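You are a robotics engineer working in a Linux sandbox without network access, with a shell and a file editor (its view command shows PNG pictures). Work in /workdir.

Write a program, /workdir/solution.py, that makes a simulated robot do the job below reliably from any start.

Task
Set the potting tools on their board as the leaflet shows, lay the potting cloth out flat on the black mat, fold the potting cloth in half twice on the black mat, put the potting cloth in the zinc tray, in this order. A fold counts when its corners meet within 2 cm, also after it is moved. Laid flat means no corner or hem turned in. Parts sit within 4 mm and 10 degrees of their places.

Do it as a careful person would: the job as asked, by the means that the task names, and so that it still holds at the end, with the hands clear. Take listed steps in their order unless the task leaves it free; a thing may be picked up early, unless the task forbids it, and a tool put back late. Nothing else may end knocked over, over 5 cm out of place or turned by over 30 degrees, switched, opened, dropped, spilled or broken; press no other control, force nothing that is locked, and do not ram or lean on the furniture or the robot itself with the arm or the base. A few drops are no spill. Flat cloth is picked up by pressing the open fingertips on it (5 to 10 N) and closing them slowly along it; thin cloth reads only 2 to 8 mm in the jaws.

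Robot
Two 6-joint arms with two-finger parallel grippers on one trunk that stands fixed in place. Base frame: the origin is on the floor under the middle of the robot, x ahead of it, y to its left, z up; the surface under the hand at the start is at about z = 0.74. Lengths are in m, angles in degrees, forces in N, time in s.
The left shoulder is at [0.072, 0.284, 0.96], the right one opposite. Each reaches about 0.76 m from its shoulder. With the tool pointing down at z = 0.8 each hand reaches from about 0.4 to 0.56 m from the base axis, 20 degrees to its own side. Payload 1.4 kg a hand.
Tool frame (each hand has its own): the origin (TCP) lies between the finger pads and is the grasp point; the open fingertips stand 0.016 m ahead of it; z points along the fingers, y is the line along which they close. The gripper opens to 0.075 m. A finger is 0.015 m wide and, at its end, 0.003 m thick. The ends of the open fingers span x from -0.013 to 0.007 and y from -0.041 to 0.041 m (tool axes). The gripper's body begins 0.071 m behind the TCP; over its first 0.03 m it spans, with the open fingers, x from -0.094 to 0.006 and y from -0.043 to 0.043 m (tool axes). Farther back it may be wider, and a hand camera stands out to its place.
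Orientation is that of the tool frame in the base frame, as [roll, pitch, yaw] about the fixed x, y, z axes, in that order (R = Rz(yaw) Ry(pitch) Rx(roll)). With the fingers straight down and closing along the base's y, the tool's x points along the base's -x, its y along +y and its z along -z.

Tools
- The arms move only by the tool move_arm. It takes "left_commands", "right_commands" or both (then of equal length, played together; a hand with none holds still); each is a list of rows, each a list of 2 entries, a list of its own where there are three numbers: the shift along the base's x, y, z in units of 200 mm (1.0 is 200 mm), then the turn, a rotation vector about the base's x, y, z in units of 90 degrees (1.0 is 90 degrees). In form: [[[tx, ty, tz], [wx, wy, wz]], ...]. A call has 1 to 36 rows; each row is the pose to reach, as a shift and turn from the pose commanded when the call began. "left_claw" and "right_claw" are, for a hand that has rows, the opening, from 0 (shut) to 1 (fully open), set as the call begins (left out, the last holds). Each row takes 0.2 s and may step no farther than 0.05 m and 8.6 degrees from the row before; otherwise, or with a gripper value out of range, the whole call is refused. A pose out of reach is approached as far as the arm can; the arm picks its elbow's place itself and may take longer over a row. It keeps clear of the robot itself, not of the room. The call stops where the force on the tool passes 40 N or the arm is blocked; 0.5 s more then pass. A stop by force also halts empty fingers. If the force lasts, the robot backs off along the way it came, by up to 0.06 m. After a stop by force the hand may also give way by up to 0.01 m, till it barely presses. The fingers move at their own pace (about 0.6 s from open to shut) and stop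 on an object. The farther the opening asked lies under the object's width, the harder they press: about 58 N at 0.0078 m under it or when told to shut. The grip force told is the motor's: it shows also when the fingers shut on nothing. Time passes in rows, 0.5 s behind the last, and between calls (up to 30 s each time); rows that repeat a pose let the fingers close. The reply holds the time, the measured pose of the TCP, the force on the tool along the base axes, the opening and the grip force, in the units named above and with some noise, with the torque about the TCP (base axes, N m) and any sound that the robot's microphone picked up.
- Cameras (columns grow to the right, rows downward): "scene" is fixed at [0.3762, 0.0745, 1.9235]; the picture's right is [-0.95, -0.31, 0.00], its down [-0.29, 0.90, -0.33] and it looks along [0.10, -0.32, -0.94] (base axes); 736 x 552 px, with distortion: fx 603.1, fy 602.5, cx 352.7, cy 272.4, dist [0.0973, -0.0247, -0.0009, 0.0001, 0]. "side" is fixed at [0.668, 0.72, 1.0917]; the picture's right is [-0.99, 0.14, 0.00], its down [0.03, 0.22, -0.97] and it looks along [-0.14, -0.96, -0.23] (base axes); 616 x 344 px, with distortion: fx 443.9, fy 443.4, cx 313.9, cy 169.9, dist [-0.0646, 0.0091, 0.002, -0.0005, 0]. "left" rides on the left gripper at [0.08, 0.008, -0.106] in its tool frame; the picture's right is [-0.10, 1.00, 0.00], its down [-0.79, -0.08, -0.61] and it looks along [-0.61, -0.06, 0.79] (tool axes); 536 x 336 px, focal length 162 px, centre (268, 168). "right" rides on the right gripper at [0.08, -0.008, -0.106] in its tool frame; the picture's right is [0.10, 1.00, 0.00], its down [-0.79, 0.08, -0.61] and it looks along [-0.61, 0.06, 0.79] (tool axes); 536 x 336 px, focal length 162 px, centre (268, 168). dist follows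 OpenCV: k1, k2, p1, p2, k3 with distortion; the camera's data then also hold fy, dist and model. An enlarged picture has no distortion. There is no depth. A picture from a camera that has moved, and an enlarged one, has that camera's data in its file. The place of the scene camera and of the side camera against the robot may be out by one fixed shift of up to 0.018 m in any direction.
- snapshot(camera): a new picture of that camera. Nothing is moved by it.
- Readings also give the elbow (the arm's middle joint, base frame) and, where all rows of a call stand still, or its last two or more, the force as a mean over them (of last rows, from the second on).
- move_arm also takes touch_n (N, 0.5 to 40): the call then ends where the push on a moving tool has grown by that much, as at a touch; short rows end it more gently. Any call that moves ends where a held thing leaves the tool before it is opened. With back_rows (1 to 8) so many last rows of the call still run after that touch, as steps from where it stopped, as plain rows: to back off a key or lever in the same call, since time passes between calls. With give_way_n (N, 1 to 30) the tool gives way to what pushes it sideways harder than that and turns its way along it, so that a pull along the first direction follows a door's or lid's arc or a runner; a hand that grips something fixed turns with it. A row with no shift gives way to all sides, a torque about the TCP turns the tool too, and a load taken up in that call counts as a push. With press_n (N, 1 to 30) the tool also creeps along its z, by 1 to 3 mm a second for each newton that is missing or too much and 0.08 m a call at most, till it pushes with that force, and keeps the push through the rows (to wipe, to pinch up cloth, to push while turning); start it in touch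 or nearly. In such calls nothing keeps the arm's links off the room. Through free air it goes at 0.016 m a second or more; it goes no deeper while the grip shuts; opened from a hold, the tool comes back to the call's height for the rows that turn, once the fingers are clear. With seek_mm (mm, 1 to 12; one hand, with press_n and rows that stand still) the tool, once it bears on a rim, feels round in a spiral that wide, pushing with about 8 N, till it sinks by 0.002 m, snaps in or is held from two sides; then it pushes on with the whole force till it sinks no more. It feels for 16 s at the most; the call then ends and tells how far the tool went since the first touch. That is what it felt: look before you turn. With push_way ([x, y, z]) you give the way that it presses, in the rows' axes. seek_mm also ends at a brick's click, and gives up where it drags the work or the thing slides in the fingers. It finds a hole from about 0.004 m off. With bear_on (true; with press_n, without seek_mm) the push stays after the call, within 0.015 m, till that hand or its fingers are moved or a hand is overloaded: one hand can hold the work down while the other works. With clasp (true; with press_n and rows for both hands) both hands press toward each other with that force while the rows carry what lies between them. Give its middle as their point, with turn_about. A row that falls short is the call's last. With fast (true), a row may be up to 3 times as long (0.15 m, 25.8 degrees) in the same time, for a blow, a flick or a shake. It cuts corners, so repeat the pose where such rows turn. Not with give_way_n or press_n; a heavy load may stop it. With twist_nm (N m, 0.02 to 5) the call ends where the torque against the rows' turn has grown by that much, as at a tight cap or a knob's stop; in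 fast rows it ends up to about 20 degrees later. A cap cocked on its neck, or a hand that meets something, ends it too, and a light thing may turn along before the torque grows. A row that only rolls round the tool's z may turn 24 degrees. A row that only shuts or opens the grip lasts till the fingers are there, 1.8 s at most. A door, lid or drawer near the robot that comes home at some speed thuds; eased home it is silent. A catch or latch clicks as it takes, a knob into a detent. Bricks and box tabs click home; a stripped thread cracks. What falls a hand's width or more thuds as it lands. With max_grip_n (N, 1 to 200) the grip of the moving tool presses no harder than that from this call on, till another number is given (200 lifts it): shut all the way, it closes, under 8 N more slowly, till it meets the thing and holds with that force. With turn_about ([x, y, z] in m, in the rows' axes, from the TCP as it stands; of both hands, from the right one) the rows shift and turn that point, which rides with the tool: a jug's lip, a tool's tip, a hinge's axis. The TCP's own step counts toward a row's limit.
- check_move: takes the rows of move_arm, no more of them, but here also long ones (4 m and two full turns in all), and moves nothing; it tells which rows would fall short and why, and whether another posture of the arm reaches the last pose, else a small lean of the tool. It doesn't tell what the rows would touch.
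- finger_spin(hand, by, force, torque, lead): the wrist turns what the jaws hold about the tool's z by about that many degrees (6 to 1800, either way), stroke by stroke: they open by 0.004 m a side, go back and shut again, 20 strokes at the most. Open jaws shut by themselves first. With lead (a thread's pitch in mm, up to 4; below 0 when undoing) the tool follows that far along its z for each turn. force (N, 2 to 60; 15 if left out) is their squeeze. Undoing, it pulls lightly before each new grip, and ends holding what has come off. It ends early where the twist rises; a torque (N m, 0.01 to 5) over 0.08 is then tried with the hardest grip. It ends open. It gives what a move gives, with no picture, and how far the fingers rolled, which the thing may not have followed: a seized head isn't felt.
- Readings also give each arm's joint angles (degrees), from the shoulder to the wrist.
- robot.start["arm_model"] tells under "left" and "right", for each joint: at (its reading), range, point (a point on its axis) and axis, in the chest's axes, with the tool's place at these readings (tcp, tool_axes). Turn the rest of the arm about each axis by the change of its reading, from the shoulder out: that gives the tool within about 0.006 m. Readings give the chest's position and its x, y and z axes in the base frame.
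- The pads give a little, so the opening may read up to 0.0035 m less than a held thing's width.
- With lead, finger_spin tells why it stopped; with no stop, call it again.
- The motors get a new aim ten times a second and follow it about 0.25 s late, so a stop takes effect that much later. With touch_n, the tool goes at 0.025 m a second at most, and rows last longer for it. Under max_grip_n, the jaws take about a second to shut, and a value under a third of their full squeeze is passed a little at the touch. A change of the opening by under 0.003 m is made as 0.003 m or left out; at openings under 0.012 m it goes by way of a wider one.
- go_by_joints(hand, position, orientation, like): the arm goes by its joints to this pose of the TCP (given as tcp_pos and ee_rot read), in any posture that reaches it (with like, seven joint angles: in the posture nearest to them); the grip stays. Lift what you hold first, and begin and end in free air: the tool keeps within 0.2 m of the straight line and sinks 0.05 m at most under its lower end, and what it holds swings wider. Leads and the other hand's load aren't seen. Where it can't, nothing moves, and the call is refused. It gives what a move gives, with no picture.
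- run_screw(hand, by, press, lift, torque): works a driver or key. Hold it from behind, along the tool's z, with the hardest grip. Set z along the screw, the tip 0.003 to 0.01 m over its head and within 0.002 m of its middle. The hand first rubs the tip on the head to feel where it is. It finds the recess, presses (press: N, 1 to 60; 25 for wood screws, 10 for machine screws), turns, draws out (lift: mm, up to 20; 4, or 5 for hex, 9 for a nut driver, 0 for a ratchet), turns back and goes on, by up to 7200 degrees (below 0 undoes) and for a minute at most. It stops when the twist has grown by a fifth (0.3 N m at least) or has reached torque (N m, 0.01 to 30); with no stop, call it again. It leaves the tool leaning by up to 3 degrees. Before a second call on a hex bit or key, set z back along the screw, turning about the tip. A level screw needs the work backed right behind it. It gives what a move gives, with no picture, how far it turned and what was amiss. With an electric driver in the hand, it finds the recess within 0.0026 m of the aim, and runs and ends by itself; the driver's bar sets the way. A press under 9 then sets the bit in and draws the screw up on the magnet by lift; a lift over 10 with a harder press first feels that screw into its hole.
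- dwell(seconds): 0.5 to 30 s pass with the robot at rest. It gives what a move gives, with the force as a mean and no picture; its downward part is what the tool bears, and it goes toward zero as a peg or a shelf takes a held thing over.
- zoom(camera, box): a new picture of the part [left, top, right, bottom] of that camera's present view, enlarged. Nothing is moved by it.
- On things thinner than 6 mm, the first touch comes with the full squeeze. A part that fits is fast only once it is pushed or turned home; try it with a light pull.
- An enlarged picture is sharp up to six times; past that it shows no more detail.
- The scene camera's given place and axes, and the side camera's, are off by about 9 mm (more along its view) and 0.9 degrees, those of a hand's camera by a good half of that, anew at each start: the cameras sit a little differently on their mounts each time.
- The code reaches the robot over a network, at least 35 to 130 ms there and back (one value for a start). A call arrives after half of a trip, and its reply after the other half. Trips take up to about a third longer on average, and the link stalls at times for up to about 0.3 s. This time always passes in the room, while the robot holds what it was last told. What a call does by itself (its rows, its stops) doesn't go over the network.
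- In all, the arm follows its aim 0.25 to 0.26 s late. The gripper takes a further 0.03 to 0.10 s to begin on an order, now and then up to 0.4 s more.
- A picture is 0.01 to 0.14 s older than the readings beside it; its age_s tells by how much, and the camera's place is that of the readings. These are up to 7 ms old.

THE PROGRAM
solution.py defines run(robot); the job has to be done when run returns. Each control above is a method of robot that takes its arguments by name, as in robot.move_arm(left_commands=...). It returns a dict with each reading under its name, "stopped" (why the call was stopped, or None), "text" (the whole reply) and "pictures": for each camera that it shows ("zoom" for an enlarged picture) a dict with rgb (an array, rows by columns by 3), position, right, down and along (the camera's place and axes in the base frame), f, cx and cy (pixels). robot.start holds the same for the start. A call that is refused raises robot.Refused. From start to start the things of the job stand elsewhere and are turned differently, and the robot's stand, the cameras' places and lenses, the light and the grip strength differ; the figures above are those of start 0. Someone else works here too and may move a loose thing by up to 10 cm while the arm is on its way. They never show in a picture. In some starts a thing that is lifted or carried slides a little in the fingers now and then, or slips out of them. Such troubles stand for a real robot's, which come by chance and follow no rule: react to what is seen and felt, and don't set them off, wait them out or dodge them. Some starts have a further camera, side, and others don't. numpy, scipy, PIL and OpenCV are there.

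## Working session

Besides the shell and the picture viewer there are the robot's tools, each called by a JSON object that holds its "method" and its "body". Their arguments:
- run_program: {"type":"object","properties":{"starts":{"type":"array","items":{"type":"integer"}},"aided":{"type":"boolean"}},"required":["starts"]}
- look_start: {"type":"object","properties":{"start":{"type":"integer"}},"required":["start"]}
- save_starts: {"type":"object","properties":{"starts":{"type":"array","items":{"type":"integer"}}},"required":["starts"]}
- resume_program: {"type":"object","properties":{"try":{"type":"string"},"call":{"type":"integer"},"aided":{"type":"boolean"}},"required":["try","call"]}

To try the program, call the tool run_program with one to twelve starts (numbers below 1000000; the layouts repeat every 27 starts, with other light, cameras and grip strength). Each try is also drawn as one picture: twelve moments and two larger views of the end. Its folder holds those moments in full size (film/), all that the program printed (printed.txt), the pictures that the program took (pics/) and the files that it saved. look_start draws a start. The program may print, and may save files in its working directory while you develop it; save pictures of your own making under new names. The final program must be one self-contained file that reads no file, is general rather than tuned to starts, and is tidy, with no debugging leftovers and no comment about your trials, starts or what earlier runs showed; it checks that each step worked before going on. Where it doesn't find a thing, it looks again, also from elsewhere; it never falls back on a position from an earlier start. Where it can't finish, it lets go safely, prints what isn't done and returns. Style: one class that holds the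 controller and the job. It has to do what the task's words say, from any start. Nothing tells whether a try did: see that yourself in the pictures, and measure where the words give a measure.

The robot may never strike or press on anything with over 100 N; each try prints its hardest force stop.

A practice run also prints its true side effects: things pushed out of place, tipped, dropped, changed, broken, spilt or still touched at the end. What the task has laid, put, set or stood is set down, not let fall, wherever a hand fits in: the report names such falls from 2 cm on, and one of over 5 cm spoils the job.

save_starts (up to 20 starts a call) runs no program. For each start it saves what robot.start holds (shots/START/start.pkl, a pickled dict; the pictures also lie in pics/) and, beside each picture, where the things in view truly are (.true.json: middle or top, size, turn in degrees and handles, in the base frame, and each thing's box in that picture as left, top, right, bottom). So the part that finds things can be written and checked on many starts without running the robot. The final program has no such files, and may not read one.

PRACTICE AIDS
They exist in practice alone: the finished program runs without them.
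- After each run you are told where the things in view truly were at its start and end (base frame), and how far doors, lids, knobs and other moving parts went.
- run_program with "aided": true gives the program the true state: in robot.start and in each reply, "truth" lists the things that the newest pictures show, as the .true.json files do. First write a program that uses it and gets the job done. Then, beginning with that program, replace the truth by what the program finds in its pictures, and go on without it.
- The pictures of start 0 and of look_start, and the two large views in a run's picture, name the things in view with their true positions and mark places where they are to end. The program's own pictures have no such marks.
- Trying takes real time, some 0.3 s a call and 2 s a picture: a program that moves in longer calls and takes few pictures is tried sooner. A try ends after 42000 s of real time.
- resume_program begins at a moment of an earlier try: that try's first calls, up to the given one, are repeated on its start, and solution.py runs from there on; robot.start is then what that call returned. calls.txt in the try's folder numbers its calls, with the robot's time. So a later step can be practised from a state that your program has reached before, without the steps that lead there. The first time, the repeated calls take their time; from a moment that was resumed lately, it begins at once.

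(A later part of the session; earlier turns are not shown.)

```bash
cd /workdir && cat src/p_cloth.py
```

```text
    # ------------------------------------------------------------ handling the cloth

    def look_at_cloth(self, name="scene", near=None, half=0.36):
        """The cloth as a camera shows it round the mat or round a place, or None."""
        grid = lift_to(plan_points(self.mat[:2, 3] if near is None else near, half), MAT_Z + 0.002)
        cam = self.zoom_on(name, grid[::len(grid) - 1, ::len(grid) - 1].reshape(-1, 3))
        hidden = cam.covered.astype(np.uint8)
        paint_hull(hidden, cam, apply(self.board, box_corners([0, 0, -0.01], [*BOARD_HALF + 0.003, 0.011])))
        for part in [s for parts in self.item_solids().values() for s in parts]:
            paint_hull(hidden, cam, apply(part.T, box_corners([0, 0, 0], part.half + part.radius * np.array([1, 1, 0]))))
        pixels = project(cam, grid)
        tones, unknown = sample(cam.tones, pixels), (sample(hidden, pixels) > 0) | ~in_view(cam, pixels)
        unknown[[0, -1]] = unknown[:, [0, -1]] = True
        x, y, _ = np.moveaxis(apply(inverse(self.table_frame()), grid), 2, 0)
        unknown |= (x < -MAT_HALF[0] - 0.012) | ((x > LEAFLET_FOOT[0]) & (y > LEAFLET_FOOT[1]))
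        on_mat = (np.abs(apply(inverse(self.mat), grid)[..., :2]) < MAT_HALF).all(2)
        bare = on_mat & ~unknown & (tones[..., 0] - tones[..., 1] < 0.13)
        if bare.sum() > 2000:
            tones[..., :2] -= np.median(tones[bare], 0)[:2] - 0.02
        view = cloth_view(grid[0, 0, :2], tones, unknown, near)
        if view: view.rgb = sample(cam.rgb, pixels); view.tones = tones; view.unk = unknown  # DEV
        return view

    def pinch_options(self, hand, point, along, gap, play=0.2, moves=(), height=MAT_Z):
        """Tool poses that set both fingertips on the mat, closing about along a heading, and can go on by these moves; and their costs."""
        options = [(off, hand_axes(along + off + side, lean)) for off in np.unique([-play, 0, play])
                   for side in (-math.pi / 2, math.pi / 2) for lean in np.radians(np.arange(-28, 41, 4))]
        T = tip_poses(np.array([R for _, R in options]), lift_to(point, height))
        slack, room = self.pose_quality(hand, T, gap, skip=("table", OTHER[hand]))
        for move in [pose(p=0.05 * UP), *moves]:
            slack = np.minimum(slack, self.angles_for(hand, move @ T)[1])
        return T, (3 * np.abs([off for off, _ in options]) + 4 * (1 + T[:, 2, 2]) + 4 * np.maximum(0.25 - slack, 0)
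                   + 60 * np.maximum(0.025 - room, 0) + 50 * ((slack < 0.03) | (room < 0.006)))

    def pinch_pair(self, points, along, gap, play=0.0):
        """Poses for both hands to pinch at their points side by side, and their cost."""
        (A, a), (B, b) = (self.pinch_options(h, points[h], along[h], gap, play) for h in HANDS)
        i, k = np.unravel_index(np.argsort(a[:, None] + b, axis=None)[:1300], (len(a), len(b)))
        cost = a[i] + b[k]
        if cost[0] < 50:
            cost += 2 * crowding(self.arms_apart({"left": A[i], "right": B[k]}, gap))
        return {"left": A[i[cost.argmin()]], "right": B[k[cost.argmin()]]}, float(cost.min())

    def work_jaws(self, hands, gap, rows=1, **options):
        """Sets the opening while the arms keep their aim."""
        call = {}
        for h in hands:
            call[h + "_commands"], call[h + "_claw"] = [[[0, 0, 0], [0, 0, 0]]] * rows, min(1.0, gap / FULL_GAP)
        self.reading = self.robot.move_arm(**call, **options)
        for h in hands:
            self.aim_lost[h] = bool(self.aim_lost[h] or self.reading["stopped"] or "press_n" in options)

    def push(self, hands, force):
        """Options of a move that keep the fingertips pressed straight down."""
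        return {"press_n": force, "push_way": unit(sum(unit(give(h, self.motor_angles(h))[1]) for h in hands)).tolist()}

    def touch_down(self, poses, gap, force, within=0.01):
        """Sets the open fingertips on the cloth, this near their places along the closing line, and presses; tells whether they got there."""
        aims = dict(poses)
        for _ in range(3):
            if self.follow({h: [shifted(T, z * UP) for z in (0.027, 0.02, 0.014)] for h, T in aims.items()}, 0.025):
                return False
            if max(self.settle(h, shifted(T, 0.014 * UP), 0.0015, 2) for h, T in aims.items()) > 0.015:
                return False
            self.follow({h: [shifted(T, 0.001 * UP)] for h, T in aims.items()}, 0.006, free=False, still=1)
            misses = {h: (self.tip(h) - apply(poses[h], FINGERTIP)) * [1, 1, 0] for h in aims}
            aims = {h: shifted(T, -0.7 * misses[h]) for h, T in aims.items() if abs(misses[h] @ T[:3, 1]) > within}
            if not aims:
                break
            log('   again', {h: np.round(misses[h] * 1e3, 1) for h in aims})  # DEV
        self.press(poses, gap, force)
        return True

    def press(self, poses, gap, force):
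        """Presses down the fingertips that stand at these poses."""
        self.trail = [{h: self.tip(h) for h in poses}]  # DEV
        angles = {h: self.angles_for(h, shifted(self.where(h), np.clip(T[2, 3] - 0.001 - self.where(h)[2, 3], -0.004, 0) * UP))[0] for h, T in poses.items()}
        self.play({h: [q + force * give(h, q)[0]] for h, q in angles.items()})
        self.work_jaws(poses, gap, 2, **self.push(poses, force))
        self.trail.append({h: self.tip(h) for h in poses})  # DEV

    def gather(self, hands):
        """Shuts the pressing fingers slowly along the cloth."""
        for grip in (6, 25):
            self.work_jaws(hands, 0, max_grip_n=grip, **self.push(hands, PINCH_FORCE))

    def pinch(self, poses, gap, lift=0.025, within=0.01):
        """Pinches the cloth up with one or both hands; tells whether they hold it."""
        if not self.touch_down(poses, gap, PINCH_FORCE, within):
            return False
        self.gather(poses)
        self.trail.append({h: self.tip(h) for h in poses})  # DEV
        if lift:
            self.follow({h: [shifted(self.where(h), lift * UP)] for h in poses}, 0.015)
        for h, T in poses.items(): log('   pinch', h, 'lean', round(np.degrees(np.arccos(-T[2, 2]))), self.gap(h), np.round((np.array([t[h] for t in self.trail]) - apply(T, FINGERTIP)) * 1e3).astype(int).tolist())  # DEV
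        return all(map(self.holds_cloth, poses))

    def stroke(self, hand, T, by, gap, swing=0.0):
        """Presses the fingertips on the cloth and draws it along the mat, turning it as well; they go on by what they still lack."""
        if self.travel(hand, shifted(T, 0.05 * UP), gap, still=0) or not self.touch_down({hand: T}, gap, 3):
            return
        axes, start, by = self.where(hand)[:3, :3], self.tip(hand), lift_to(by, 0.0)
        self.aim[hand], done, wanted = self.motor_angles(hand), np.zeros(4), np.r_[by - min(0.006, norm(by)) * unit(by), swing]
        for _ in range(3):
            count = math.ceil(max(norm((wanted - done)[:3]) / 0.01 + 0.4, abs(wanted[3] - done[3]) / 0.07))
            steps = np.linspace(done, wanted, count + 1)[1:]
            path = tip_poses(np.array([turn(angle * UP) @ axes for angle in steps[:, 3]]), start + steps[:, :3])
            stopped, rest = self.play({hand: list(self.angles_for(hand, path)[0])}, **self.push([hand], 3)), start + by - self.tip(hand)
            self.trail.append({hand: self.tip(hand)})  # DEV
            if stopped or rest @ unit(by) < 0.007:
                break
            done, wanted = wanted, wanted + np.r_[0.9 * rest[:2], 0, 0]
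        self.follow({hand: [shifted(self.where(hand), 0.05 * UP)]}, 0.02, still=0)
        log('   stroke', hand, np.round(by * 1e3), round(np.degrees(swing)), np.round((np.array([t[hand] for t in self.trail[1:]]) - apply(T, FINGERTIP)) * 1e3).astype(int).tolist())  # DEV

    def holds_cloth(self, hand):
        return 0.001 < self.gap(hand) < 0.03

    def cloth_shift(self, hand, view, point):
        """How far the cloth round a point lies from where a view showed it, as a hand's camera sees it; None if it is not that cloth."""
        near = self.look_at_cloth(hand, point, 0.06)
        if near is None:
            return None
        known = (near.unknown == 0).astype(np.float32)
        wider = plan_sample(view, view.red, plan_points(point, 0.082))
        scores = np.nan_to_num(cv2.matchTemplate(wider, near.red, cv2.TM_CCOEFF_NORMED, mask=known), posinf=0, neginf=0)
        scores = cv2.resize(scores, None, fx=4, fy=4, interpolation=cv2.INTER_CUBIC)
        shift = 0.022 - ((np.array(cv2.minMaxLoc(scores)[3]) + 0.5) / 4 - 0.5) * PLAN_STEP
        log('   shift', hand, np.round(shift * 1e3, 1), '%.2f' % scores.max(), 'known %.2f' % known.mean()); dev_near(self, near, view, point)  # DEV
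        return shift if scores.max() > 0.6 and np.abs(shift).max() < 0.021 else None

    def let_go(self, hands, gap=0.04):
        self.work_jaws(hands, gap)
        self.follow({h: [shifted(self.where(h), 0.07 * UP)] for h in hands}, 0.025, still=0)

    def stretch(self, longest):
        """Draws the hands apart until the cloth between them is taut; gives the length that it has between them."""
        poses = {h: self.where(h) for h in HANDS}
        span = self.tip("left") - self.tip("right")
        wanted = reached = norm(span)
        while wanted < longest and wanted - reached < 0.02 and all(map(self.holds_cloth, HANDS)):
            wanted += 0.03
            self.follow({h: [shifted(poses[h], SIDE[h] * unit(span) * (wanted - norm(span)) / 2)] for h in HANDS}, 0.02, free=False)
            reached = norm(self.tip("left") - self.tip("right"))
        log('   stretch %.3f -> %.3f %.3f' % (norm(span), wanted, reached), self.gap('left'), self.gap('right'))  # DEV
        return reached - 0.6 * (wanted - reached)

    # ------------------------------------------------------------ laying the cloth down

    def ground_costs(self):
        """Maps of the places round the mat: how unfit each is for the cloth, and the room that a hand and a hem have there."""
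        grid = box_grid(self.mat[:2, 3], (0.6, 0.6), 0.01, MAT_Z + 0.008)
        parts = self.furniture()
        tall = [s for group in self.item_solids().values() for s in group if s.half[2] > 0.015]

        def away(solids, z=0.0):
            return np.min([distance_to(s, grid + z * UP) for s in solids] + [np.ones(len(grid))], 0)

        def within(distance, margin):
            return np.clip(1 - distance / margin, 0, 1)

        off_mat, tray = distance_to(solid(self.mat, (*MAT_HALF, 0.1)), grid), [solid(self.tray, (*TRAY_HALF, TRAY_RIM))]
        platform = away([solid(pose(p=PLATFORM[0]), PLATFORM[1] + [0, 0, 0.1])])
        front = apply(inverse(self.table_frame()), grid)[:, 0] + MAT_HALF[0] + 0.012
        cost = (np.clip(off_mat / 0.015 + 0.5, 0, 1) + 8 * np.maximum(off_mat, 0) + 6 * within(away(tray), 0.015)
                + 15 * within(away(parts["board"]), 0.02) + 15 * within(away(tall), 0.06) + 6 * within(platform, 0.02)
                + 6 * within(away(parts["leaflet"], 0.03), 0.02) + 4 * within(front, 0.01))
        room = np.min([away(tray + parts["board"]), away(tall) - 0.03, platform - 0.02, front + 0.01], 0)
        free = np.min([away(tray + parts["board"]), away(tall) - 0.03, away(parts["leaflet"], 0.03), front + 0.045], 0)
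        return NS(origin=grid[0, :2], cost=cost.reshape(121, 121), room=room.reshape(121, 121), free=free.reshape(121, 121))

    def lay_options(self, hands, span, outline, drag, central=False):
        """Places to lay the cloth, best first. The hands end a span apart; outline(s) is the cloth's half width s behind them."""
        ground, (behind, widths) = self.ground_costs(), np.array(outline).T
        s = np.linspace(behind[0], behind[-1], 13)
        shape = np.array([(-b, w * k) for b, w in zip(s, np.interp(s, behind, widths)) for k in np.linspace(-1, 1, 13)])
        trail = shape[-13:] - [drag, 0]
        middles = box_grid(self.mat[:2, 3], (0.15, 0.15), 0.01)[:, :2]
        options = []
        for way in heading(self.mat[:, 0]) + np.radians(np.arange(0, 360, 10)):
            m = direction(way)
            axes, fronts = np.array([m, across(m)]), middles + m * behind[-1] / 2
            aim = self.mat[:2, 3] + 0.015 * m if central else [self.mat[0, 3] - 0.02, 0.0]
            common = (map_value(ground, ground.cost, fronts[:, None] + shape @ axes).mean(1)
                      + 0.04 * map_value(ground, ground.cost, fronts[:, None] + trail @ axes).mean(1)
                      + 0.3 * np.abs(middles - aim).sum(1))
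            for side in (1, -1) if len(hands) == 2 else (0,):
                if side * m[0] < -0.2:
                    continue
                cost, ends = common + abs(side) * (1 - side * m[0]) * (0.5 - 0.4 * side * m[0]), {}
                for h in hands:
                    ends[h] = fronts + side * SIDE[h] * across(m) * span / 2
                    last, first = (np.linalg.norm(p - SHOULDER[h][:2], axis=1) for p in (ends[h], ends[h] - m * behind[-1]))
                    cost = cost + (4 * np.maximum(last - 0.63, 0) + 20 * np.maximum(last - 0.68, 0) + 6 * np.maximum(0.2 - last, 0)
                                   + 3 * np.maximum(first - 0.63, 0) + 20 * np.maximum(first - 0.72, 0) + 6 * np.maximum(0.19 - first, 0)
                                   + 12 * np.maximum(0.03 - map_value(ground, ground.room, ends[h]), 0))
                k = cost.argmin()
                options.append(NS(cost=float(cost[k]), way=m, side=side, ends={h: ends[h][k] for h in hands}))
        return sorted(options, key=lambda o: o.cost)

    def lay_down(self, options, length, grips):
        """Trails the hanging cloth of this length onto the mat at the first place that the arms can serve; gives that place."""
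        starts, platform = {h: self.where(h) for h in grips}, solid(pose(p=PLATFORM[0]), PLATFORM[1] + [0, 0, 1])
        for option, drag in [(o, d) for o in options[:4] for d in (0.07, 0.035, 0.0)] + [(o, 0.0) for o in options[4:12]]:
            steps = [(-length - drag - 0.015, length + 0.035, 0, 0), (-length - drag + 0.125, length - 0.04, 0, 0), *LANDING]
            routes, axes, aside = {}, {}, across(option.way)
            for h, grip in grips.items():
                upright = turn(UP * (heading(-option.way) - grip.inward)) @ grip.pose[:3, :3]
                routes[h] = [lift_to(option.ends[h] + s * option.way + pull * option.side * SIDE[h] * aside, MAT_Z + z) for s, z, pull, _ in steps]
                axes[h] = [turn(-tilt * lift_to(aside, 0.0)) @ upright for *_, tilt in steps]
            if any(distance_to(platform, route[0]) < 0.025 for route in routes.values()):
                continue
            plans, cost = self.plan_routes(starts, routes, axes)
            if cost < 50 and self.passable(plans):
                log('   lay', 'way %.0f' % np.degrees(heading(option.way)), 'cost %.2f %.1f' % (option.cost, cost), 'drag', drag, 'len %.2f' % length, list(option.ends.values()))  # DEV
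                self.follow(plans, 0.03, free=False)
                return option
< truncated lines 219-284 >
....round((spots.points[k] - grip.point) * 1e3), 'hem %.1f worth %.1f cost %.1f' % (spots.hem[k], spots.worth[k], cost.min()))  # DEV
        if off[k] > 0.045 or spots.worth[k] < -1.5 or cost.min() >= 50:
            return None
        return NS(spot=grip.spot, point=spots.points[k], along=spots.along[k], hem=spots.hem[k], pose=T[cost.argmin()])

    def take_edge(self, hand, grip):
        """Looks at a spot of the edge once more and pinches it; gives the grip that holds, or None."""
        for attempt in range(3):
            seen = self.grip_anew(hand, grip, "scene")
            if seen is None and not self.travel(hand, shifted(grip.pose, 0.1 * UP), PINCH_GAP):
                seen = self.grip_anew(hand, grip, hand)
            if seen is None:
                break
            grip, gap = seen, PINCH_GAP + 0.005 * attempt
            T = shifted(grip.pose, lift_to(0.006 * attempt * across(grip.along), 0.0))
            if self.travel(hand, shifted(T, 0.07 * UP), gap, still=0):
                break
            dev_pinch(self, hand, T)  # DEV
            if self.pinch({hand: T}, gap) and (self.gap(hand) < 0.009 or attempt == 2):
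                return grip
            self.let_go([hand], PINCH_GAP)
        return None

    def lay_from_one_hand(self, hand, grip):
        """Draws the cloth over the mat with the one hand that holds it."""
        grip.inward = heading(self.mat[:2, 3] - self.tip(hand)[:2])
        self.carry({hand: [np.r_[(self.tip(hand)[:2] + self.mat[:2, 3]) / 2, max(self.tip(hand)[2], MAT_Z + 0.25)]]})
        return self.lay_down(self.lay_options([hand], 0.0, [(0.0, 0.03), (0.34, 0.14)], 0.07), 0.36, {hand: grip})

    def lay_from_both_hands(self, view, held, overturn):
        """Lifts the cloth, draws it taut and lays it down; if it can with the side that lay up still up, or else turned over as asked."""
        span, middle = held["left"].spot - held["right"].spot, (held["left"].spot + held["right"].spot) / 2
        body = (view.middle - middle) @ across(unit(span)) * (-1 if overturn else 1)
        width = norm(self.tip("left") - self.tip("right"))
        first = self.lay_options(HANDS, 0.3, [(-0.045, 0.17), (0.33, HALF_SIDE)], 0.07)[0]
        line = first.ends["left"] - first.ends["right"]
        over = (first.ends["left"] + first.ends["right"]) / 2 - 0.18 * first.way
        up = {h: np.r_[self.tip(h)[:2] + 0.3 * (view.middle - middle), MAT_Z + 0.16] for h in HANDS}
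        high = {h: np.r_[over + SIDE[h] * unit(line) * max(width, min(width + 0.04, 0.2)) / 2, MAT_Z + 0.41] for h in HANDS}
        swing = turn([0, 0, wrap(heading(line) - heading(span))])
        if not self.carry({h: [up[h], high[h]] for h in HANDS}, {h: [held[h].pose[:3, :3], swing @ held[h].pose[:3, :3]] for h in HANDS}):
            log('   NO LIFT')  # DEV
            return None
        width = self.stretch(0.47)
        if not all(map(self.holds_cloth, HANDS)):
            return None
        dev_hang(self)  # DEV
        length = float(np.interp(width, [0.2, 0.3, 0.37, 0.43], [0.39, 0.33, 0.315, 0.29]))
        outline = [(-0.02, width / 2 + 0.02), (length, min(width / 2 + 0.05, HALF_SIDE))]
        options = sorted(self.lay_options(HANDS, width, outline, 0.07, 0.32 < width < 0.38), key=lambda o: o.cost + 1.0 * (o.side * body < -0.04))
        log('   flip', round(body, 3), options[0].side)  # DEV
        for side in (options[0].side, -options[0].side):
            for h in HANDS:
                held[h].inward = heading(span) + side * math.pi / 2
            laid = self.lay_down([o for o in options if o.side == side], length, held)
            if laid:
                return laid
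        return None

    def put_down(self, gap=0.04):
        """Brings whatever cloth the hands still hold down to the mat, and lets go."""
        hands = [h for h in HANDS if self.gap(h) < 0.03 and not self.parked(h)]
        for _ in range(3):
            high = [h for h in hands if self.holds_cloth(h) and self.tip(h)[2] > MAT_Z + 0.03]
            if high:
                inward = self.mat[:2, 3] - np.mean([self.tip(h)[:2] for h in high], 0)
                log('   put down', high)  # DEV
                any(self.carry({h: [np.r_[self.tip(h)[:2] + s * inward, MAT_Z + 0.015]] for h in high}, free=False) for s in (0.7, 1.0, 0.3, 0.0))
        if hands:
            self.let_go(hands, gap)

    def spread_once(self, view, grips, overturn):
        """Takes the cloth by its edge, with both hands or one, and lays it down anew; gives the way that its free side trails."""
        held = {}
        for grip in grips.values():
            if norm(grip.point - grip.spot) > 0 and self.draw_cloth(grip.spot + 0.008 * across(grip.along), grip.point - grip.spot, gap=0.035):
                self.park()
                dev_fetched(self, grips)  # DEV
        for hand in grips:
            grip = self.take_edge(hand, grips[hand])
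            if grip is not None:
                held[hand] = grip
                if len(held) < len(grips):
                    self.carry({hand: [self.tip(hand) + lift_to(0.015 * unit(grips[OTHER[hand]].point - grip.point), 0.0)]}, still=0)
        laid = self.lay_from_both_hands(view, held, overturn) if len(held) == 2 else None
        holding = [h for h in held if self.holds_cloth(h)]
        if len(holding) == 1 and (self.tip(holding[0])[2] > MAT_Z + 0.08 or view.share < 0.5 or len(grips) == 1):
            self.work_jaws([OTHER[holding[0]]], PINCH_GAP)
            self.park([OTHER[holding[0]]])
            laid = self.lay_from_one_hand(holding[0], held[holding[0]])
        self.put_down()
        return -laid.way if laid else np.zeros(2)

    # ------------------------------------------------------------ smoothing the cloth

    def cloth_in_sight(self):
        """The cloth, wherever it lies on the table, as the scene camera shows it or else a hand's; or None."""
        self.park()
        self.track_furniture(self.picture("scene"))
        looks = [("scene", middle) for middle in (None, *apply(self.table_frame(), [[0, 0.4, 0], [0, -0.4, 0]])[:, :2])]
        for camera, middle in itertools.chain(looks, ((hand, None) for hand in self.lookouts())):
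            view = self.look_at_cloth(camera, middle)
            if view is not None and view.share > 0.08:
                return view
        return None

    def best_square(self, corners):
        """The corners of the nearest good place on the mat for the outspread cloth."""
        ground, middle = self.ground_costs(), corners.mean(0)
        yaw = heading(sum(direction(heading(c - middle) - k * math.pi / 2) for k, c in enumerate(corners)))
        middles, options = box_grid(self.mat[:2, 3], (0.08, 0.08), 0.008)[:, :2], []
        for swing in np.radians(np.arange(-44, 45, 4)):
            cost = (8 * self.footprint_costs(ground, middles, direction(yaw + swing + math.pi / 4), (CLOTH_SIDE / 2 + 0.01,) * 2)
                    + np.linalg.norm(middles - middle, axis=1) + 0.2 * abs(swing) + 4 * np.maximum(middles[:, 0] - 0.5, 0))
            options.append((cost.min(), middles[cost.argmin()], yaw + swing))
        _, middle, yaw = min(options, key=lambda o: o[0])
        return np.array([middle + CLOTH_SIDE / math.sqrt(2) * direction(yaw + k * math.pi / 2) for k in range(4)])

    def draw_cloth(self, point, by, swing=0.0, gap=STROKE_GAP, height=MAT_Z):
        """Strokes the cloth from a point by a shift and a turn, with the hand that is best for it; tells whether one could."""
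        options, moves = [], [flat_pose(*point + s * by, 0.0, s * swing) @ pose(p=-lift_to(point, 0.0)) for s in (0.5, 1.0)]
        for hand, off in itertools.product(HANDS, (0.0, 0.4, -0.4, 0.8, -0.8, 1.2, -1.2)):
            T, cost = self.pinch_options(hand, point, heading(point - SHOULDER[hand][:2]) + math.pi / 2 + off, gap, 0.0, moves, height)
            _, room = self.pose_quality(hand, np.array(moves) @ T[cost.argmin()], gap, ("table", OTHER[hand]))
            options.append((cost.min() + 0.1 * abs(off) + norm(point - SHOULDER[hand][:2]) + 50 * (room.min() < 0.006), hand, T[cost.argmin()]))
        cost, hand, T = min(options, key=lambda o: o[0])
        if cost < 50:
            self.stroke(hand, T, by, gap, swing)
        return cost < 50

    def unroll(self, state, side, hemmed):
        """Draws the cloth away from a side that is pleated, or rolled under if its hem does not show; tells whether a hand could."""
        a, b, shorts = state.corners[side - 2], state.corners[side - 1], np.maximum(state.short[[side - 3, side - 1]], 0.006)
        ground, out, run = self.ground_costs(), across(unit(a - b)), min((0.015 if hemmed else 0.045) + 1.1 * shorts.max(), 0.135)
        edge, hem = a + (b - a) * (0.2 + 0.6 * shorts[1] / shorts.sum()), np.linspace(a, b, 20)
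        ways = sorted((direction(heading(out) + off) for off in (0.0, 0.25, -0.25)),
                      key=lambda way: self.footprint_costs(ground, (a + b) / 2 - HALF_SIDE * out + run * way, out, (HALF_SIDE,) * 2) - 3 * way @ out)
        strokes = [(edge - inset * out, part * run * way) for part in (1.0, 0.75) for inset in (0.035, 0.06, 0.09, 0.12) for way in ways
                   if map_value(ground, ground.free, hem + (part * run - 0.01) * way).min() > 0]
        return any(map_value(ground, ground.room, point + by) > 0.035 and self.draw_cloth(point, by, gap=WIDE_GAP) for point, by in strokes)

    def draw_corner(self, state, goal, worn):
        """Strokes the corner outward that most needs it, and has been least worn by strokes; gives the wear after that."""
        out = np.array([unit(c - goal.mean(0)) for c in goal])
        hidden = np.maximum(state.missing, np.maximum(state.notches, np.roll(state.notches, 1)))
        short = np.maximum(state.short, 0)
        need = (np.roll(hidden, 2) + 0.5 * hidden + 0.4 * np.maximum(state.slack, 0) + 0.3 * (short + np.roll(short, 1))
                + 0.5 * ((goal - state.corners) * out).sum(1))
        for k in np.argsort(-(need + 0.01) * 0.45 ** worn[state.ranks]):
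            by = goal[k] - state.corners[k] + out[k] * min(0.008 + 1.5 * hidden[k - 2], 0.05)
            outward = float(np.clip(by @ out[k], 0.016, 0.08))
            by = outward * out[k] + np.clip(by @ across(out[k]), -outward, outward) * across(out[k])
            point = state.corners[k] - out[k] * (0.036 + state.missing[k])
            if (state.missing[k] < 0.008 or k == state.missing.argmin()) and self.draw_cloth(point, by):
                return 0.7 * worn + (np.arange(4) == state.ranks[k])
        return worn

    def iron_corner(self, state, k):
        """Sweeps a fingertip outward under a corner that is turned in on top, and presses that flat; tells whether a hand could."""
        out = unit(state.corners[k] - state.middle)
        point, back = state.corners[k] - out * (0.007 + WIDE_GAP / 2), pose(p=lift_to(-out * max(0.065, 2 * state.missing[k] + 0.005), 0.0))
        options = {h: self.pinch_options(h, point, heading(out), WIDE_GAP, 0.5, [back]) for h in HANDS}
        hand = min(HANDS, key=lambda h: options[h][1].min())
        T = options[hand][0][options[hand][1].argmin()]
        T = shifted(T, (lift_to(out, 0.0) - T[:3, 1] * np.sign(T[:2, 1] @ out)) * WIDE_GAP / 2)
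        log('   iron', hand, k, '%.1f' % options[hand][1].min())  # DEV
        if options[hand][1].min() >= 50 or self.travel(hand, shifted(back @ T, 0.05 * UP), WIDE_GAP):
            return False
        for goal, step in ((shifted(back @ T, 0.006 * UP), 0.02), (shifted(T, 0.005 * UP), 0.012)):
            self.follow({hand: [shifted(goal, 0.0015 * UP)]}, step)
            self.settle(hand, goal, 0.002, 2)
        self.follow({hand: [shifted(T, 0.001 * UP)]}, 0.006, free=False)
        self.press({hand: T}, WIDE_GAP, PINCH_FORCE)
        self.let_go([hand], WIDE_GAP)
        return True

    def smooth(self, view, trailing):
        """Strokes the cloth outward until it lies square on the mat, or gets no better; gives the last view of it, or None."""
        worn, ironed, least, pulls = np.zeros(4), np.zeros(4), [], 0
        for count in range(20):
            state = view and squareness(view, heading(self.mat[:, 0]))
            if not state or not state.outspread:
                break
            goal, rolled = self.best_square(state.corners), rolled_side(view, state, trailing)
            astray = np.linalg.norm(goal - state.corners, axis=1).max()
            dev_smooth(self, view, state, astray)  # DEV
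            least.append(min(least[-1:] + [max(state.flaw, 0.3 * astray)]))
            if state.flaw < FLAT_FLAW + 0.0002 * count and astray < 0.018 + 0.003 * count:
                break
            if rolled and pulls < 4 and self.unroll(state, *rolled):
                pulls, trailing = pulls + 1, unit(state.corners[rolled[0]] - state.corners[rolled[0] - 1])
            elif state.short.max() > 0.05 or (len(least) > 6 and least[-1] > least[-7] - 0.002):
                break
            else:
                turned_in = state.missing * (np.roll(worn[state.ranks], 2) + ironed[state.ranks] > 0.4) * (state.short.max() < 0.025)
                k = turned_in.argmax()
                if turned_in[k] > 2 * FLAT_FLAW and ironed[state.ranks[k]] > 1:
                    break
                if turned_in[k] > FLAT_FLAW and ironed[state.ranks[k]] < 2 and self.iron_corner(state, k):
                    ironed[state.ranks[k]] += 1
                else:
                    worn = self.draw_corner(state, goal, worn)
            view = self.cloth_in_sight()
        return view

    def lay_flat(self):
        """Lays the cloth out until it lies flat on the mat; gives the view of it, or None.

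        A corner that stays turned in can only be ironed out from above, so the cloth is then turned over."""
        rng, trailing, self.heap = np.random.default_rng(int(self.reading["clock"])), np.zeros(2), []
        stalled, widest, turns, overturn = 0, 0.0, 0, False
        for _ in self.spreads:
            view, smoothed = self.cloth_in_sight(), not overturn
            view = self.smooth(view, trailing) if smoothed else view
            if view is None:
                continue
            state = squareness(view)
            overhang = distance_to(solid(self.mat, (*MAT_HALF, 0.1)), lift_to(state.corners, MAT_Z)).max()
            if state.outspread and state.flaw < FLAT_FLAW * min(1.4 + 0.3 * turns, 2.3) and overhang < 0.04:
                return view
            overturn = smoothed and view.share > 0.93 and state.missing.max() > max(1.4 * FLAT_FLAW, state.short.max())
            stalled, widest = (0, view.share) if view.share > min(widest + 0.04, 0.9) or stalled == 5 else (stalled + 1, widest)
            grips = self.choose_grips(view, trailing, rng, 0.03 + 0.07 * stalled, stalled < 5 or view.share > 0.68)
            dev_round(self, view, grips); overturn and log('   OVERTURN')  # DEV
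            trailing, turns = self.spread_once(view, grips, overturn) if grips else trailing, turns + overturn
        return None
```

```bash
cd /workdir && cat t107.py mock.py && cat exp/u1.py && cat exp/plib.py
```

```text
# tow feasibility for all layouts after making room
exec(open('mock.py').read());VERB=False
def room(j):
    j.homes={'board':j.board,'tray':j.tray}
    for _ in range(3):
        p=j.plan_board_aside()
        if p is None: break
        j.board=shifted(j.board,p.by)
    j.poses={it.name:j.board@it.seat for it in KIT}
    def drag(by): j.tray=shifted(j.tray,by)
    j.drag_tray=drag;j.clear_tray();del j.drag_tray
def laid_out(i):
    j,t=mock_job(i);f='tmp/room_%d.pkl'%i
    if os.path.exists(f): j.board,j.tray,j.homes=pickle.load(open(f,'rb'));j.poses={it.name:j.board@it.seat for it in KIT}
    else: room(j);pickle.dump((j.board,j.tray,j.homes),open(f,'wb'))
    return j
import os
if __name__=='__main__':
  for i in map(int,sys.argv[1:]):
    j=laid_out(i);to=j.to_tray();o=[]
    for d in (-.07,.08):
      m=j.mat[:2,3]+d*to
      for chir in (1,-1):
        apex=m+.135*to;along=-direction(heading(to)+chir*math.pi/4);back=-direction(heading(to)-chir*math.pi/4);p=apex+.024*back+.03*along;by=j.tray[:2,3]-m
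        pl=j.plan_tow(p,heading(across(along)),by+.015*to);o.append('%.1f%s'%(pl.cost,pl.hand[0]) if pl.cost<50 else 'inf')
    print(i,'tray',j.tray[:2,3].round(2),'dist %.2f'%norm(j.tray[:2,3]-j.mat[:2,3]),'end %.2f'%norm(p+by+.015*to-SHOULDER['right'][:2]),o,flush=True)
# kinematic stand-in for the robot: catches crashes and infeasible plans offline
exec(open('/workdir/dev.py').read())
import time
def log(*a):
    if VERB: print(*a)
VERB=True
def dev_hang(j): pass
def dev_end(j): pass
def TT(t,z=None):
    c=t.get('centre',t.get('top'));return flat_pose(c[0],c[1],c[2] if z is None else z,math.radians(t['yaw']))
def layout(i):
    t={}
    for k in (i%27+27,i%27):
        if k<40: t.update(truth(k))
    for f in glob.glob('/workdir/tmp/truth_%d.pkl'%(i%27)): t={**pickle.load(open(f,'rb')),**t}
    if 'kit tray' in t: t.setdefault('zinc tray',t['kit tray'])
    if i%27==10: t.setdefault('black mat',{'top':[.416,.19,.742],'yaw':-90})
    return t
class Mock:
    class Refused(Exception): pass
    def __init__(s,i):
        s.start=start(i);s.cmd={h:read_pose(s.start,h) for h in HANDS};s.gap={h:.075 for h in HANDS};s.clock=0;s.tex=None;s.width=.002;s.maxspan=9;s.calls=0;s.stuck={};s.far=0
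    def read(s):
        r={'stopped':None,'clock':s.clock,'text':''};P={h:s.stuck.get(h,s.cmd[h]).copy() for h in HANDS}
        d=apply(P['left'],FINGERTIP)-apply(P['right'],FINGERTIP)
        if max(s.gap.values())<.005 and norm(d)>s.maxspan and P['left'][2,3]>1:
            for h in HANDS: P[h][:3,3]-=SIDE[h]*unit(d)*(norm(d)-s.maxspan)*.25
        for h in HANDS:
            r[h+'_tcp_pos']=P[h][:3,3].tolist();r[h+'_ee_rot']=Rotation.from_matrix(P[h][:3,:3]).as_euler('xyz',degrees=True).tolist();r[h+'_finger_gap']=s.gap[h];r[h+'_ft_force']=[0,0,0];r[h+'_grip_force']=0;r[h+'_joint angles']=[0]*7
        return r
    def move_arm(s,**k):
        s.calls+=1
        for h in HANDS:
            rows=k.get(h+'_commands')
            if rows is None: continue
            assert 1<=len(rows)<=36;A=s.cmd[h];last=A;m=3 if k.get('fast') else 1
            for t,w in rows:
                T=pose(turn(np.array(w)*math.pi/2)@A[:3,:3],A[:3,3]+np.array(t)*.2);S=inverse(last)@T
                assert norm(S[:3,3])<=.05*m and norm(turn_of(S))<=math.radians(8.6)*m,('row too long',norm(S[:3,3]),norm(turn_of(S)));last=T
                s.far+=solve_arm(h,T)[1]<-.05 and h not in s.stuck
            s.cmd[h]=last;n=len(rows)
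            if 'press_n' in k and h not in s.stuck:
                s.stuck[h]=last;s.cmd[h]=shifted(last,(k['press_n']+3)*give(h,solve_arm(h,last)[0])[1])
            elif 'press_n' not in k: s.stuck.pop(h,0)
            if h+'_claw' in k: s.gap[h]=max(s.width,k[h+'_claw']*.075)
        s.clock+=.2*n+.6;return s.read()
    def go_by_joints(s,hand,position,orientation,like=None):
        s.cmd[hand]=pose(Rotation.from_euler('xyz',orientation,degrees=True).as_matrix(),position);s.stuck.pop(hand,0);s.clock+=1;return s.read()
    def dwell(s,seconds): s.clock+=seconds;return s.read()
    def cam(s,name,box=None):
        p=dict(s.start['pictures'][name]);h,w=p['rgb'].shape[:2]
        if name in HANDS:
            T=s.cmd[name]@MOUNT[name];p.update(position=T[:3,3],right=T[:3,0],down=T[:3,1],along=T[:3,2])
        if box is not None:
            assert box[2]>box[0] and box[3]>box[1] and box[0]>=0 and box[1]>=0 and box[2]<=w and box[3]<=h,box
            k=min(736/(box[2]-box[0]),736/(box[3]-box[1]));w,h=int(k*(box[2]-box[0])),int(k*(box[3]-box[1]))
            p.update(f=p['f']*k,fy=p.get('fy',p['f'])*k,cx=(p['cx']-box[0])*k,cy=(p['cy']-box[1])*k,dist=None)
        c=camera_of(p);P=on_plane(c,np.stack(np.meshgrid(np.arange(w),np.arange(h)),-1),MAT_Z)
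        p['rgb']=sample(s.tex,(P[...,:2]-s.org)/.001);return p
    def snapshot(s,camera): return {'pictures':{camera:s.cam(camera)}}
    def zoom(s,camera,box): return {'pictures':{'zoom':s.cam(camera,box)}}
def mock_job(i):
    r=Mock(i);j=PottingJob(r);t=layout(i)
    j.band={h:np.zeros((2,6)) for h in HANDS};j.learn_friction=lambda *a:0;j.calibrated=True;j.scene_pose=j.scene.T;j.gains={k:np.ones(3) for k in j.gains}
    j.park()
    j.mat=TT(t['black mat'],MAT_Z);j.board=TT(t['tool board'],BOARD_Z);j.tray=TT(t['zinc tray'],TRAY_Z)
    return j,t
def board_talls(j):
    return {n:[solid(j.board@pose(p=[x,y,h/2-.01]),(0,0,h/2),r)] for n,x,y,r,h in (('blower',.041,.136,.025,.112),('bottle',-.043,.136,.021,.126),('spool',.041,.066,.019,.05),('tub',-.043,.066,.025,.047))}
def paint(j,rgb=None,mask=None,shift=(0,0),yaw=0):
    r=j.robot;r.org=j.mat[:2,3]-.6;G=lift_to(plan_points(j.mat[:2,3],.6),MAT_Z);tex=np.zeros(G.shape,np.uint8);tex[:]=TABLE_GREEN
    tex[(np.abs(apply(inverse(j.mat),G)[...,:2])<MAT_HALF).all(2)]=(75,73,75)
    if rgb is not None:
        px=(apply(inverse(flat_pose(*(j.mat[:2,3]+shift),0,yaw)),G)[...,:2])/.001+len(rgb)/2
        m=sample(mask,px)>.5;tex[m]=sample(rgb,px)[m]
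    r.tex=tex
def saved_cloth(f):
    rgb=np.array(Image.open(f).convert('RGB'))[::-1].copy();c=NS(rgb=rgb);develop(c,colour_gain(rgb))
    unk=np.zeros((600,600),bool);unk[:,:62]=1
    unk|=cv2.dilate(cv2.morphologyEx(((c.tones[...,0]>.24)&(c.tones[...,2]<4.75)).astype(np.uint8),cv2.MORPH_OPEN,np.ones((25,25),np.uint8)),np.ones((9,9),np.uint8))>0
    return np.clip(c.image,0,255).astype(np.uint8),cloth_view(np.zeros(2),c.tones,unk).mask
def run(robot):
    j=restore_from(robot,'/workdir/runs/050_start17/ck_60.pkl');j.robot._cap[0]=j.reading['clock']+520;guarded(body,j);times(j)
def body(j):
    closed=j.fold_once()
    if closed is None: return
    creases=j.fold_again(closed)
    if creases is not None: dev_stage(j,'fold2',creases)
import traceback
VIEWS=[]
def tcloth(j): return j.robot.truth.get('potting cloth') if hasattr(j.robot,'truth') else None
def keepv(j,v,tag,**more):
    k='%03d_%s'%(len(VIEWS),tag);VIEWS.append(k)
    pickle.dump(dict(origin=v.origin,tones=v.tones.astype(np.float16),unk=np.packbits(v.unk),rgb=cv2.imencode('.png',v.rgb)[1],truth=tcloth(j),mat=j.mat,tmat=getattr(j.robot,'truth',{}).get('black mat'),scene=j.scene_pose,**more),open('v_%s.pkl'%k,'wb'));return k
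def tshort(j):
    t=tcloth(j)
    if not t: return ''
    C=np.array(t['own_corners']);return 'open %.2f tshort %s z %s'%(t['lies_open'],np.round(376-np.linalg.norm(C-np.roll(C,1,0),axis=1)*1e3).astype(int).tolist(),np.round(C[:,2]*1e3-742).astype(int).tolist())
def dev_smooth(j,v,s,astray):
    log('SMOOTH',keepv(j,v,'smooth'),'share %.3f flaw %.0f astray %.0f'%(v.share,s.flaw*1e3,astray*1e3),*[np.round(x*1e3).astype(int).tolist() for x in (s.missing,s.notches,s.short,s.slack[:2])],tshort(j),'t %.0f'%j.reading['clock'])
def dev_round(j,v,g):
    log('ROUND',keepv(j,v,'round',marks=[x.point for x in (g or {}).values()]),'share %.2f'%v.share,g and {h:'%.1f'%x.hem for h,x in g.items()},tshort(j),'t %.0f n %d'%(j.reading['clock'],j.robot.n))
def dev_near(j,near,view,point): keepv(j,near,'near',point=point)
def dev_hang(j): pass
def dev_laid(j):
    j.robot.snapshot(camera='left');log('   laid',pairs(j))
def pairs(j):
    t=tcloth(j)
    if not t: return ''
    C=np.array(t['own_corners']);return {'%d%d'%(a,b):np.round((C[b]-C[a])*1e3).astype(int).tolist() for a,b in itertools.combinations(range(4),2) if norm(C[a]-C[b])<.12}
def dev_place(j,p): j.flat_truth=true_corners(j).copy();log('   fold: grip %d mid %s way %d %s'%(np.degrees(heading(p.grip.u)),p.middle,np.degrees(heading(p.way)),np.round(p.parts,1)),'tilt',[round(np.degrees(np.arcsin(abs(p.plans[h][-1][2,1])))) for h in HANDS])
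def dev_ridge(j,view,place,shifts):
    ref=keepv(j,view,'ref');C0=np.array(j.flat_truth);g=place.grip
    for h in HANDS:
        p=g.middle+SIDE[h]*g.reach*g.u;v=j.look_at_cloth(h,p,.2)
        if v: keepv(j,v,'lift',hand=h,T=j.where(h),ref=ref,point=p,way=place.way,shift=shifts[h],u=g.u)
    log('   hems moved',np.round((true_corners(j)-C0)[:,:2]@place.way*1e3))
def folded_view(j,tag,near=None):
    j.park();j.track_furniture(j.picture('scene'));v=j.look_at_cloth('scene',near);w=j.look_at_cloth('scene',v.middle,.24 if v.share>.35 else .16)
    log('FOLD',keepv(j,w,tag),'share %.3f'%w.share,pairs(j),'top',(tcloth(j) or {}).get('top_z'),'t %.0f n %d'%(j.reading['clock'],j.robot.n));return w
def offset(j): return j.mat[:2,3]-np.array(j.robot.truth['black mat']['top'][:2]) if 'black mat' in j.robot.truth else np.zeros(2)
def tpose(j,n):
    t=j.robot.truth.get(n);return t and (np.round(np.array(t['centre'][:2])*1e3).tolist(),t['yaw'])
def guarded(f,*a):
    try: return f(*a)
    except Exception: log('CRASH',traceback.format_exc()[-900:])
def dev_strip(j,v,s,flaw,here,best): log('STRIP',keepv(j,v,'strip'),'share %.3f flaw %.0f'%(v.share,flaw*1e3),*[np.round(x*1e3).astype(int).tolist() for x in (s.sides,s.ragged,s.skew)],'facing %d here %.1f/%.1f best %.1f/%.1f swing %d by %s'%(np.degrees(heading(s.facing)),here.cost,here.grip,best.cost,best.grip,np.degrees(best.swing),best.middle-s.middle),pairs(j))
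def dev_tray(j,v,m): log('TRAYED',keepv(j,v,'tray'),'share %.3f margin %.0f'%(v.share,m*1e3),pairs(j),'t %.0f n %d'%(j.reading['clock'],j.robot.n))
def dev_packet(j,v,P,swing): log('PACKET',keepv(j,v,'packet'),'share %.3f'%v.share,np.round(P.sides*1e3).astype(int).tolist(),'swing %d'%np.degrees(swing),pairs(j))
def tray_name(j): return 'zinc tray' if 'zinc tray' in j.robot.truth else 'kit tray'
def dev_stage(j,name,arg=None):
    j.stage=(name,arg)
    if name=='items':
        log('ITEMS',[dev_seat(j,it)[5:] for it in KIT],'intr %.3f %.3f'%(j.intrusion(j.board,BOARD_HALF),j.intrusion(j.tray,TRAY_HALF)),j.strayed('board'),j.strayed('tray'))
    if name in('fold1','fold2'):
        v=folded_view(j,name);sidepic(j,name,np.r_[v.middle,MAT_Z],.13)
    checkpoint(j,name);times(j)
def dev_done(j):
    j.picture('scene');log('END',[dev_seat(j,it)[5:] for it in KIT],j.strayed('board'),j.strayed('tray'),pairs(j));times(j)
def dev_pinch(j,h,T):
    if tcloth(j): log('   corner dist',np.round(np.linalg.norm(true_corners(j)[:,:2]+offset(j)-apply(T,FINGERTIP)[:2],axis=1)*1e3).astype(int).tolist())
def dev_fetched(j,g):
    v=j.look_at_cloth()
    if v: log('   fetched',keepv(j,v,'round',marks=[x.point for x in g.values()]))
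def restore_from(robot,f):
    d=pickle.load(open(f,'rb'));j=PottingJob.__new__(PottingJob);vars(j).update(d);j.robot=Counted(robot);j.reading=robot.start;j.aim_lost=dict.fromkeys(HANDS,True);j.heap=[];j.spreads=iter(range(45));return j
def landing_pics(j,label):
    ims=[]
    for h in HANDS:
        c=j.zoom_on(h,j.tip(h)+np.array([[x,y,z] for x in(-.05,.05) for y in(-.05,.05) for z in(-.03,.01)]));ims.append(cv2.resize(c.rgb,(round(220*c.rgb.shape[1]/c.rgb.shape[0]),220),interpolation=cv2.INTER_AREA))
    m=(j.tip('left')+j.tip('right'))/2
    for name in('scene','side'):
        if name in j.gains:
            c=camera_of(j.robot.snapshot(camera=name)['pictures'][name]) if name=='side' else j.scene
            r=j.picture(name,box_round(c,np.vstack([box_corners(j.tip(h),.04) for h in HANDS]),0)).rgb;s=min(220/r.shape[0],330/r.shape[1]);r=cv2.resize(r,None,fx=s,fy=s,interpolation=cv2.INTER_AREA)
            ims.append(np.pad(r,((0,220-r.shape[0]),(0,0),(0,0))))
    im=np.hstack(ims)[:,:1300];frame(np.pad(im,((0,0),(0,1300-im.shape[1]),(0,0))),label)
def landing_log(j,label,way):
    j.robot.snapshot(camera='left');C=true_corners(j);o=[]
    for h in HANDS:
        p=j.tip(h);d=C+np.r_[offset(j),0]-p;k=np.linalg.norm(d,axis=1).argmin();o.append('tip x %.0f z %.0f corner ahead %.0f z %.0f'%(p[:2]@way*1e3,(p[2]-MAT_Z)*1e3,d[k,:2]@way*1e3,C[k,2]*1e3-742))
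    log('   ',label,' | '.join(o))
def dev_place(j,p):
    if not tcloth(j): return log('   fold: grip %d mid %s way %d %s'%(np.degrees(heading(p.grip.u)),p.middle,np.degrees(heading(p.way)),np.round(p.parts,1)))
    C=j.flat_truth=true_corners(j).copy();trail=[i for i in range(4) if (C[i,:2]-C[:,:2].mean(0))@p.way<0];lead=[i for i in range(4) if i not in trail]
    if p.grip.inner:
        tops=getattr(j,'tops',None)
        if tops: j.order=sorted(trail,key=lambda i:i not in tops)+sorted(lead,key=lambda i:i in tops)
        else: j.order=sorted(trail,key=lambda i:-C[i,2]);j.order+=sorted(lead,key=lambda i:(i-j.order[0])%2)
        j.axes2=np.array([p.way,SIDE[list(p.grip.inner)[0]]*p.grip.u])
    else: j.tops=trail;j.order=None
    log('   fold: grip %d mid %s way %d %s'%(np.degrees(heading(p.grip.u)),p.middle,np.degrees(heading(p.way)),np.round(p.parts,1)),'tilt',*[[int(np.degrees(math.atan2(-T[:2,2]@p.way,-T[2,2]))) for T in p.plans[h][-7::3]] for h in HANDS],'open',p.grip.inner and list(p.grip.inner),pairs(j))
def pairs(j):
    t=tcloth(j)
    if not t: return ''
    C=np.array(t['own_corners']);D=np.linalg.norm(C[:,None]-C,axis=2)
    if D.max()<.12 and getattr(j,'order',None):
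        R=(C[j.order,:2]-C[j.order[2],:2])@j.axes2.T
        return 'LAYERS s %s out %s z %s MAX %.0f ADJ %.0f'%(*[np.round(x*1e3).astype(int).tolist() for x in (R[:,0],R[:,1],C[j.order,2]-.742)],D.max()*1e3,max(D[i,i-1] for i in range(4))*1e3)
    return {'%d%d'%(a,b):np.round((C[b]-C[a])*1e3).astype(int).tolist() for a,b in itertools.combinations(range(4),2) if D[a,b]<.12}
def dev_ridge(j,view,place,shifts):
    if tcloth(j): j.robot.snapshot(camera='left');log('   hems moved',np.round((true_corners(j)-j.flat_truth)[j.order or slice(4),:2]@place.way*1e3),[j.gap(h) for h in HANDS])
def dev_rises(j,c,r):
    C=true_corners(j) if tcloth(j) else None
    log('   rises',np.round(r*1e3),C is not None and [round(C[np.linalg.norm(C[:,:2]+offset(j)-p,axis=1).argmin(),2]*1e3-742) for p in c],np.round(c[:,0],2))
```

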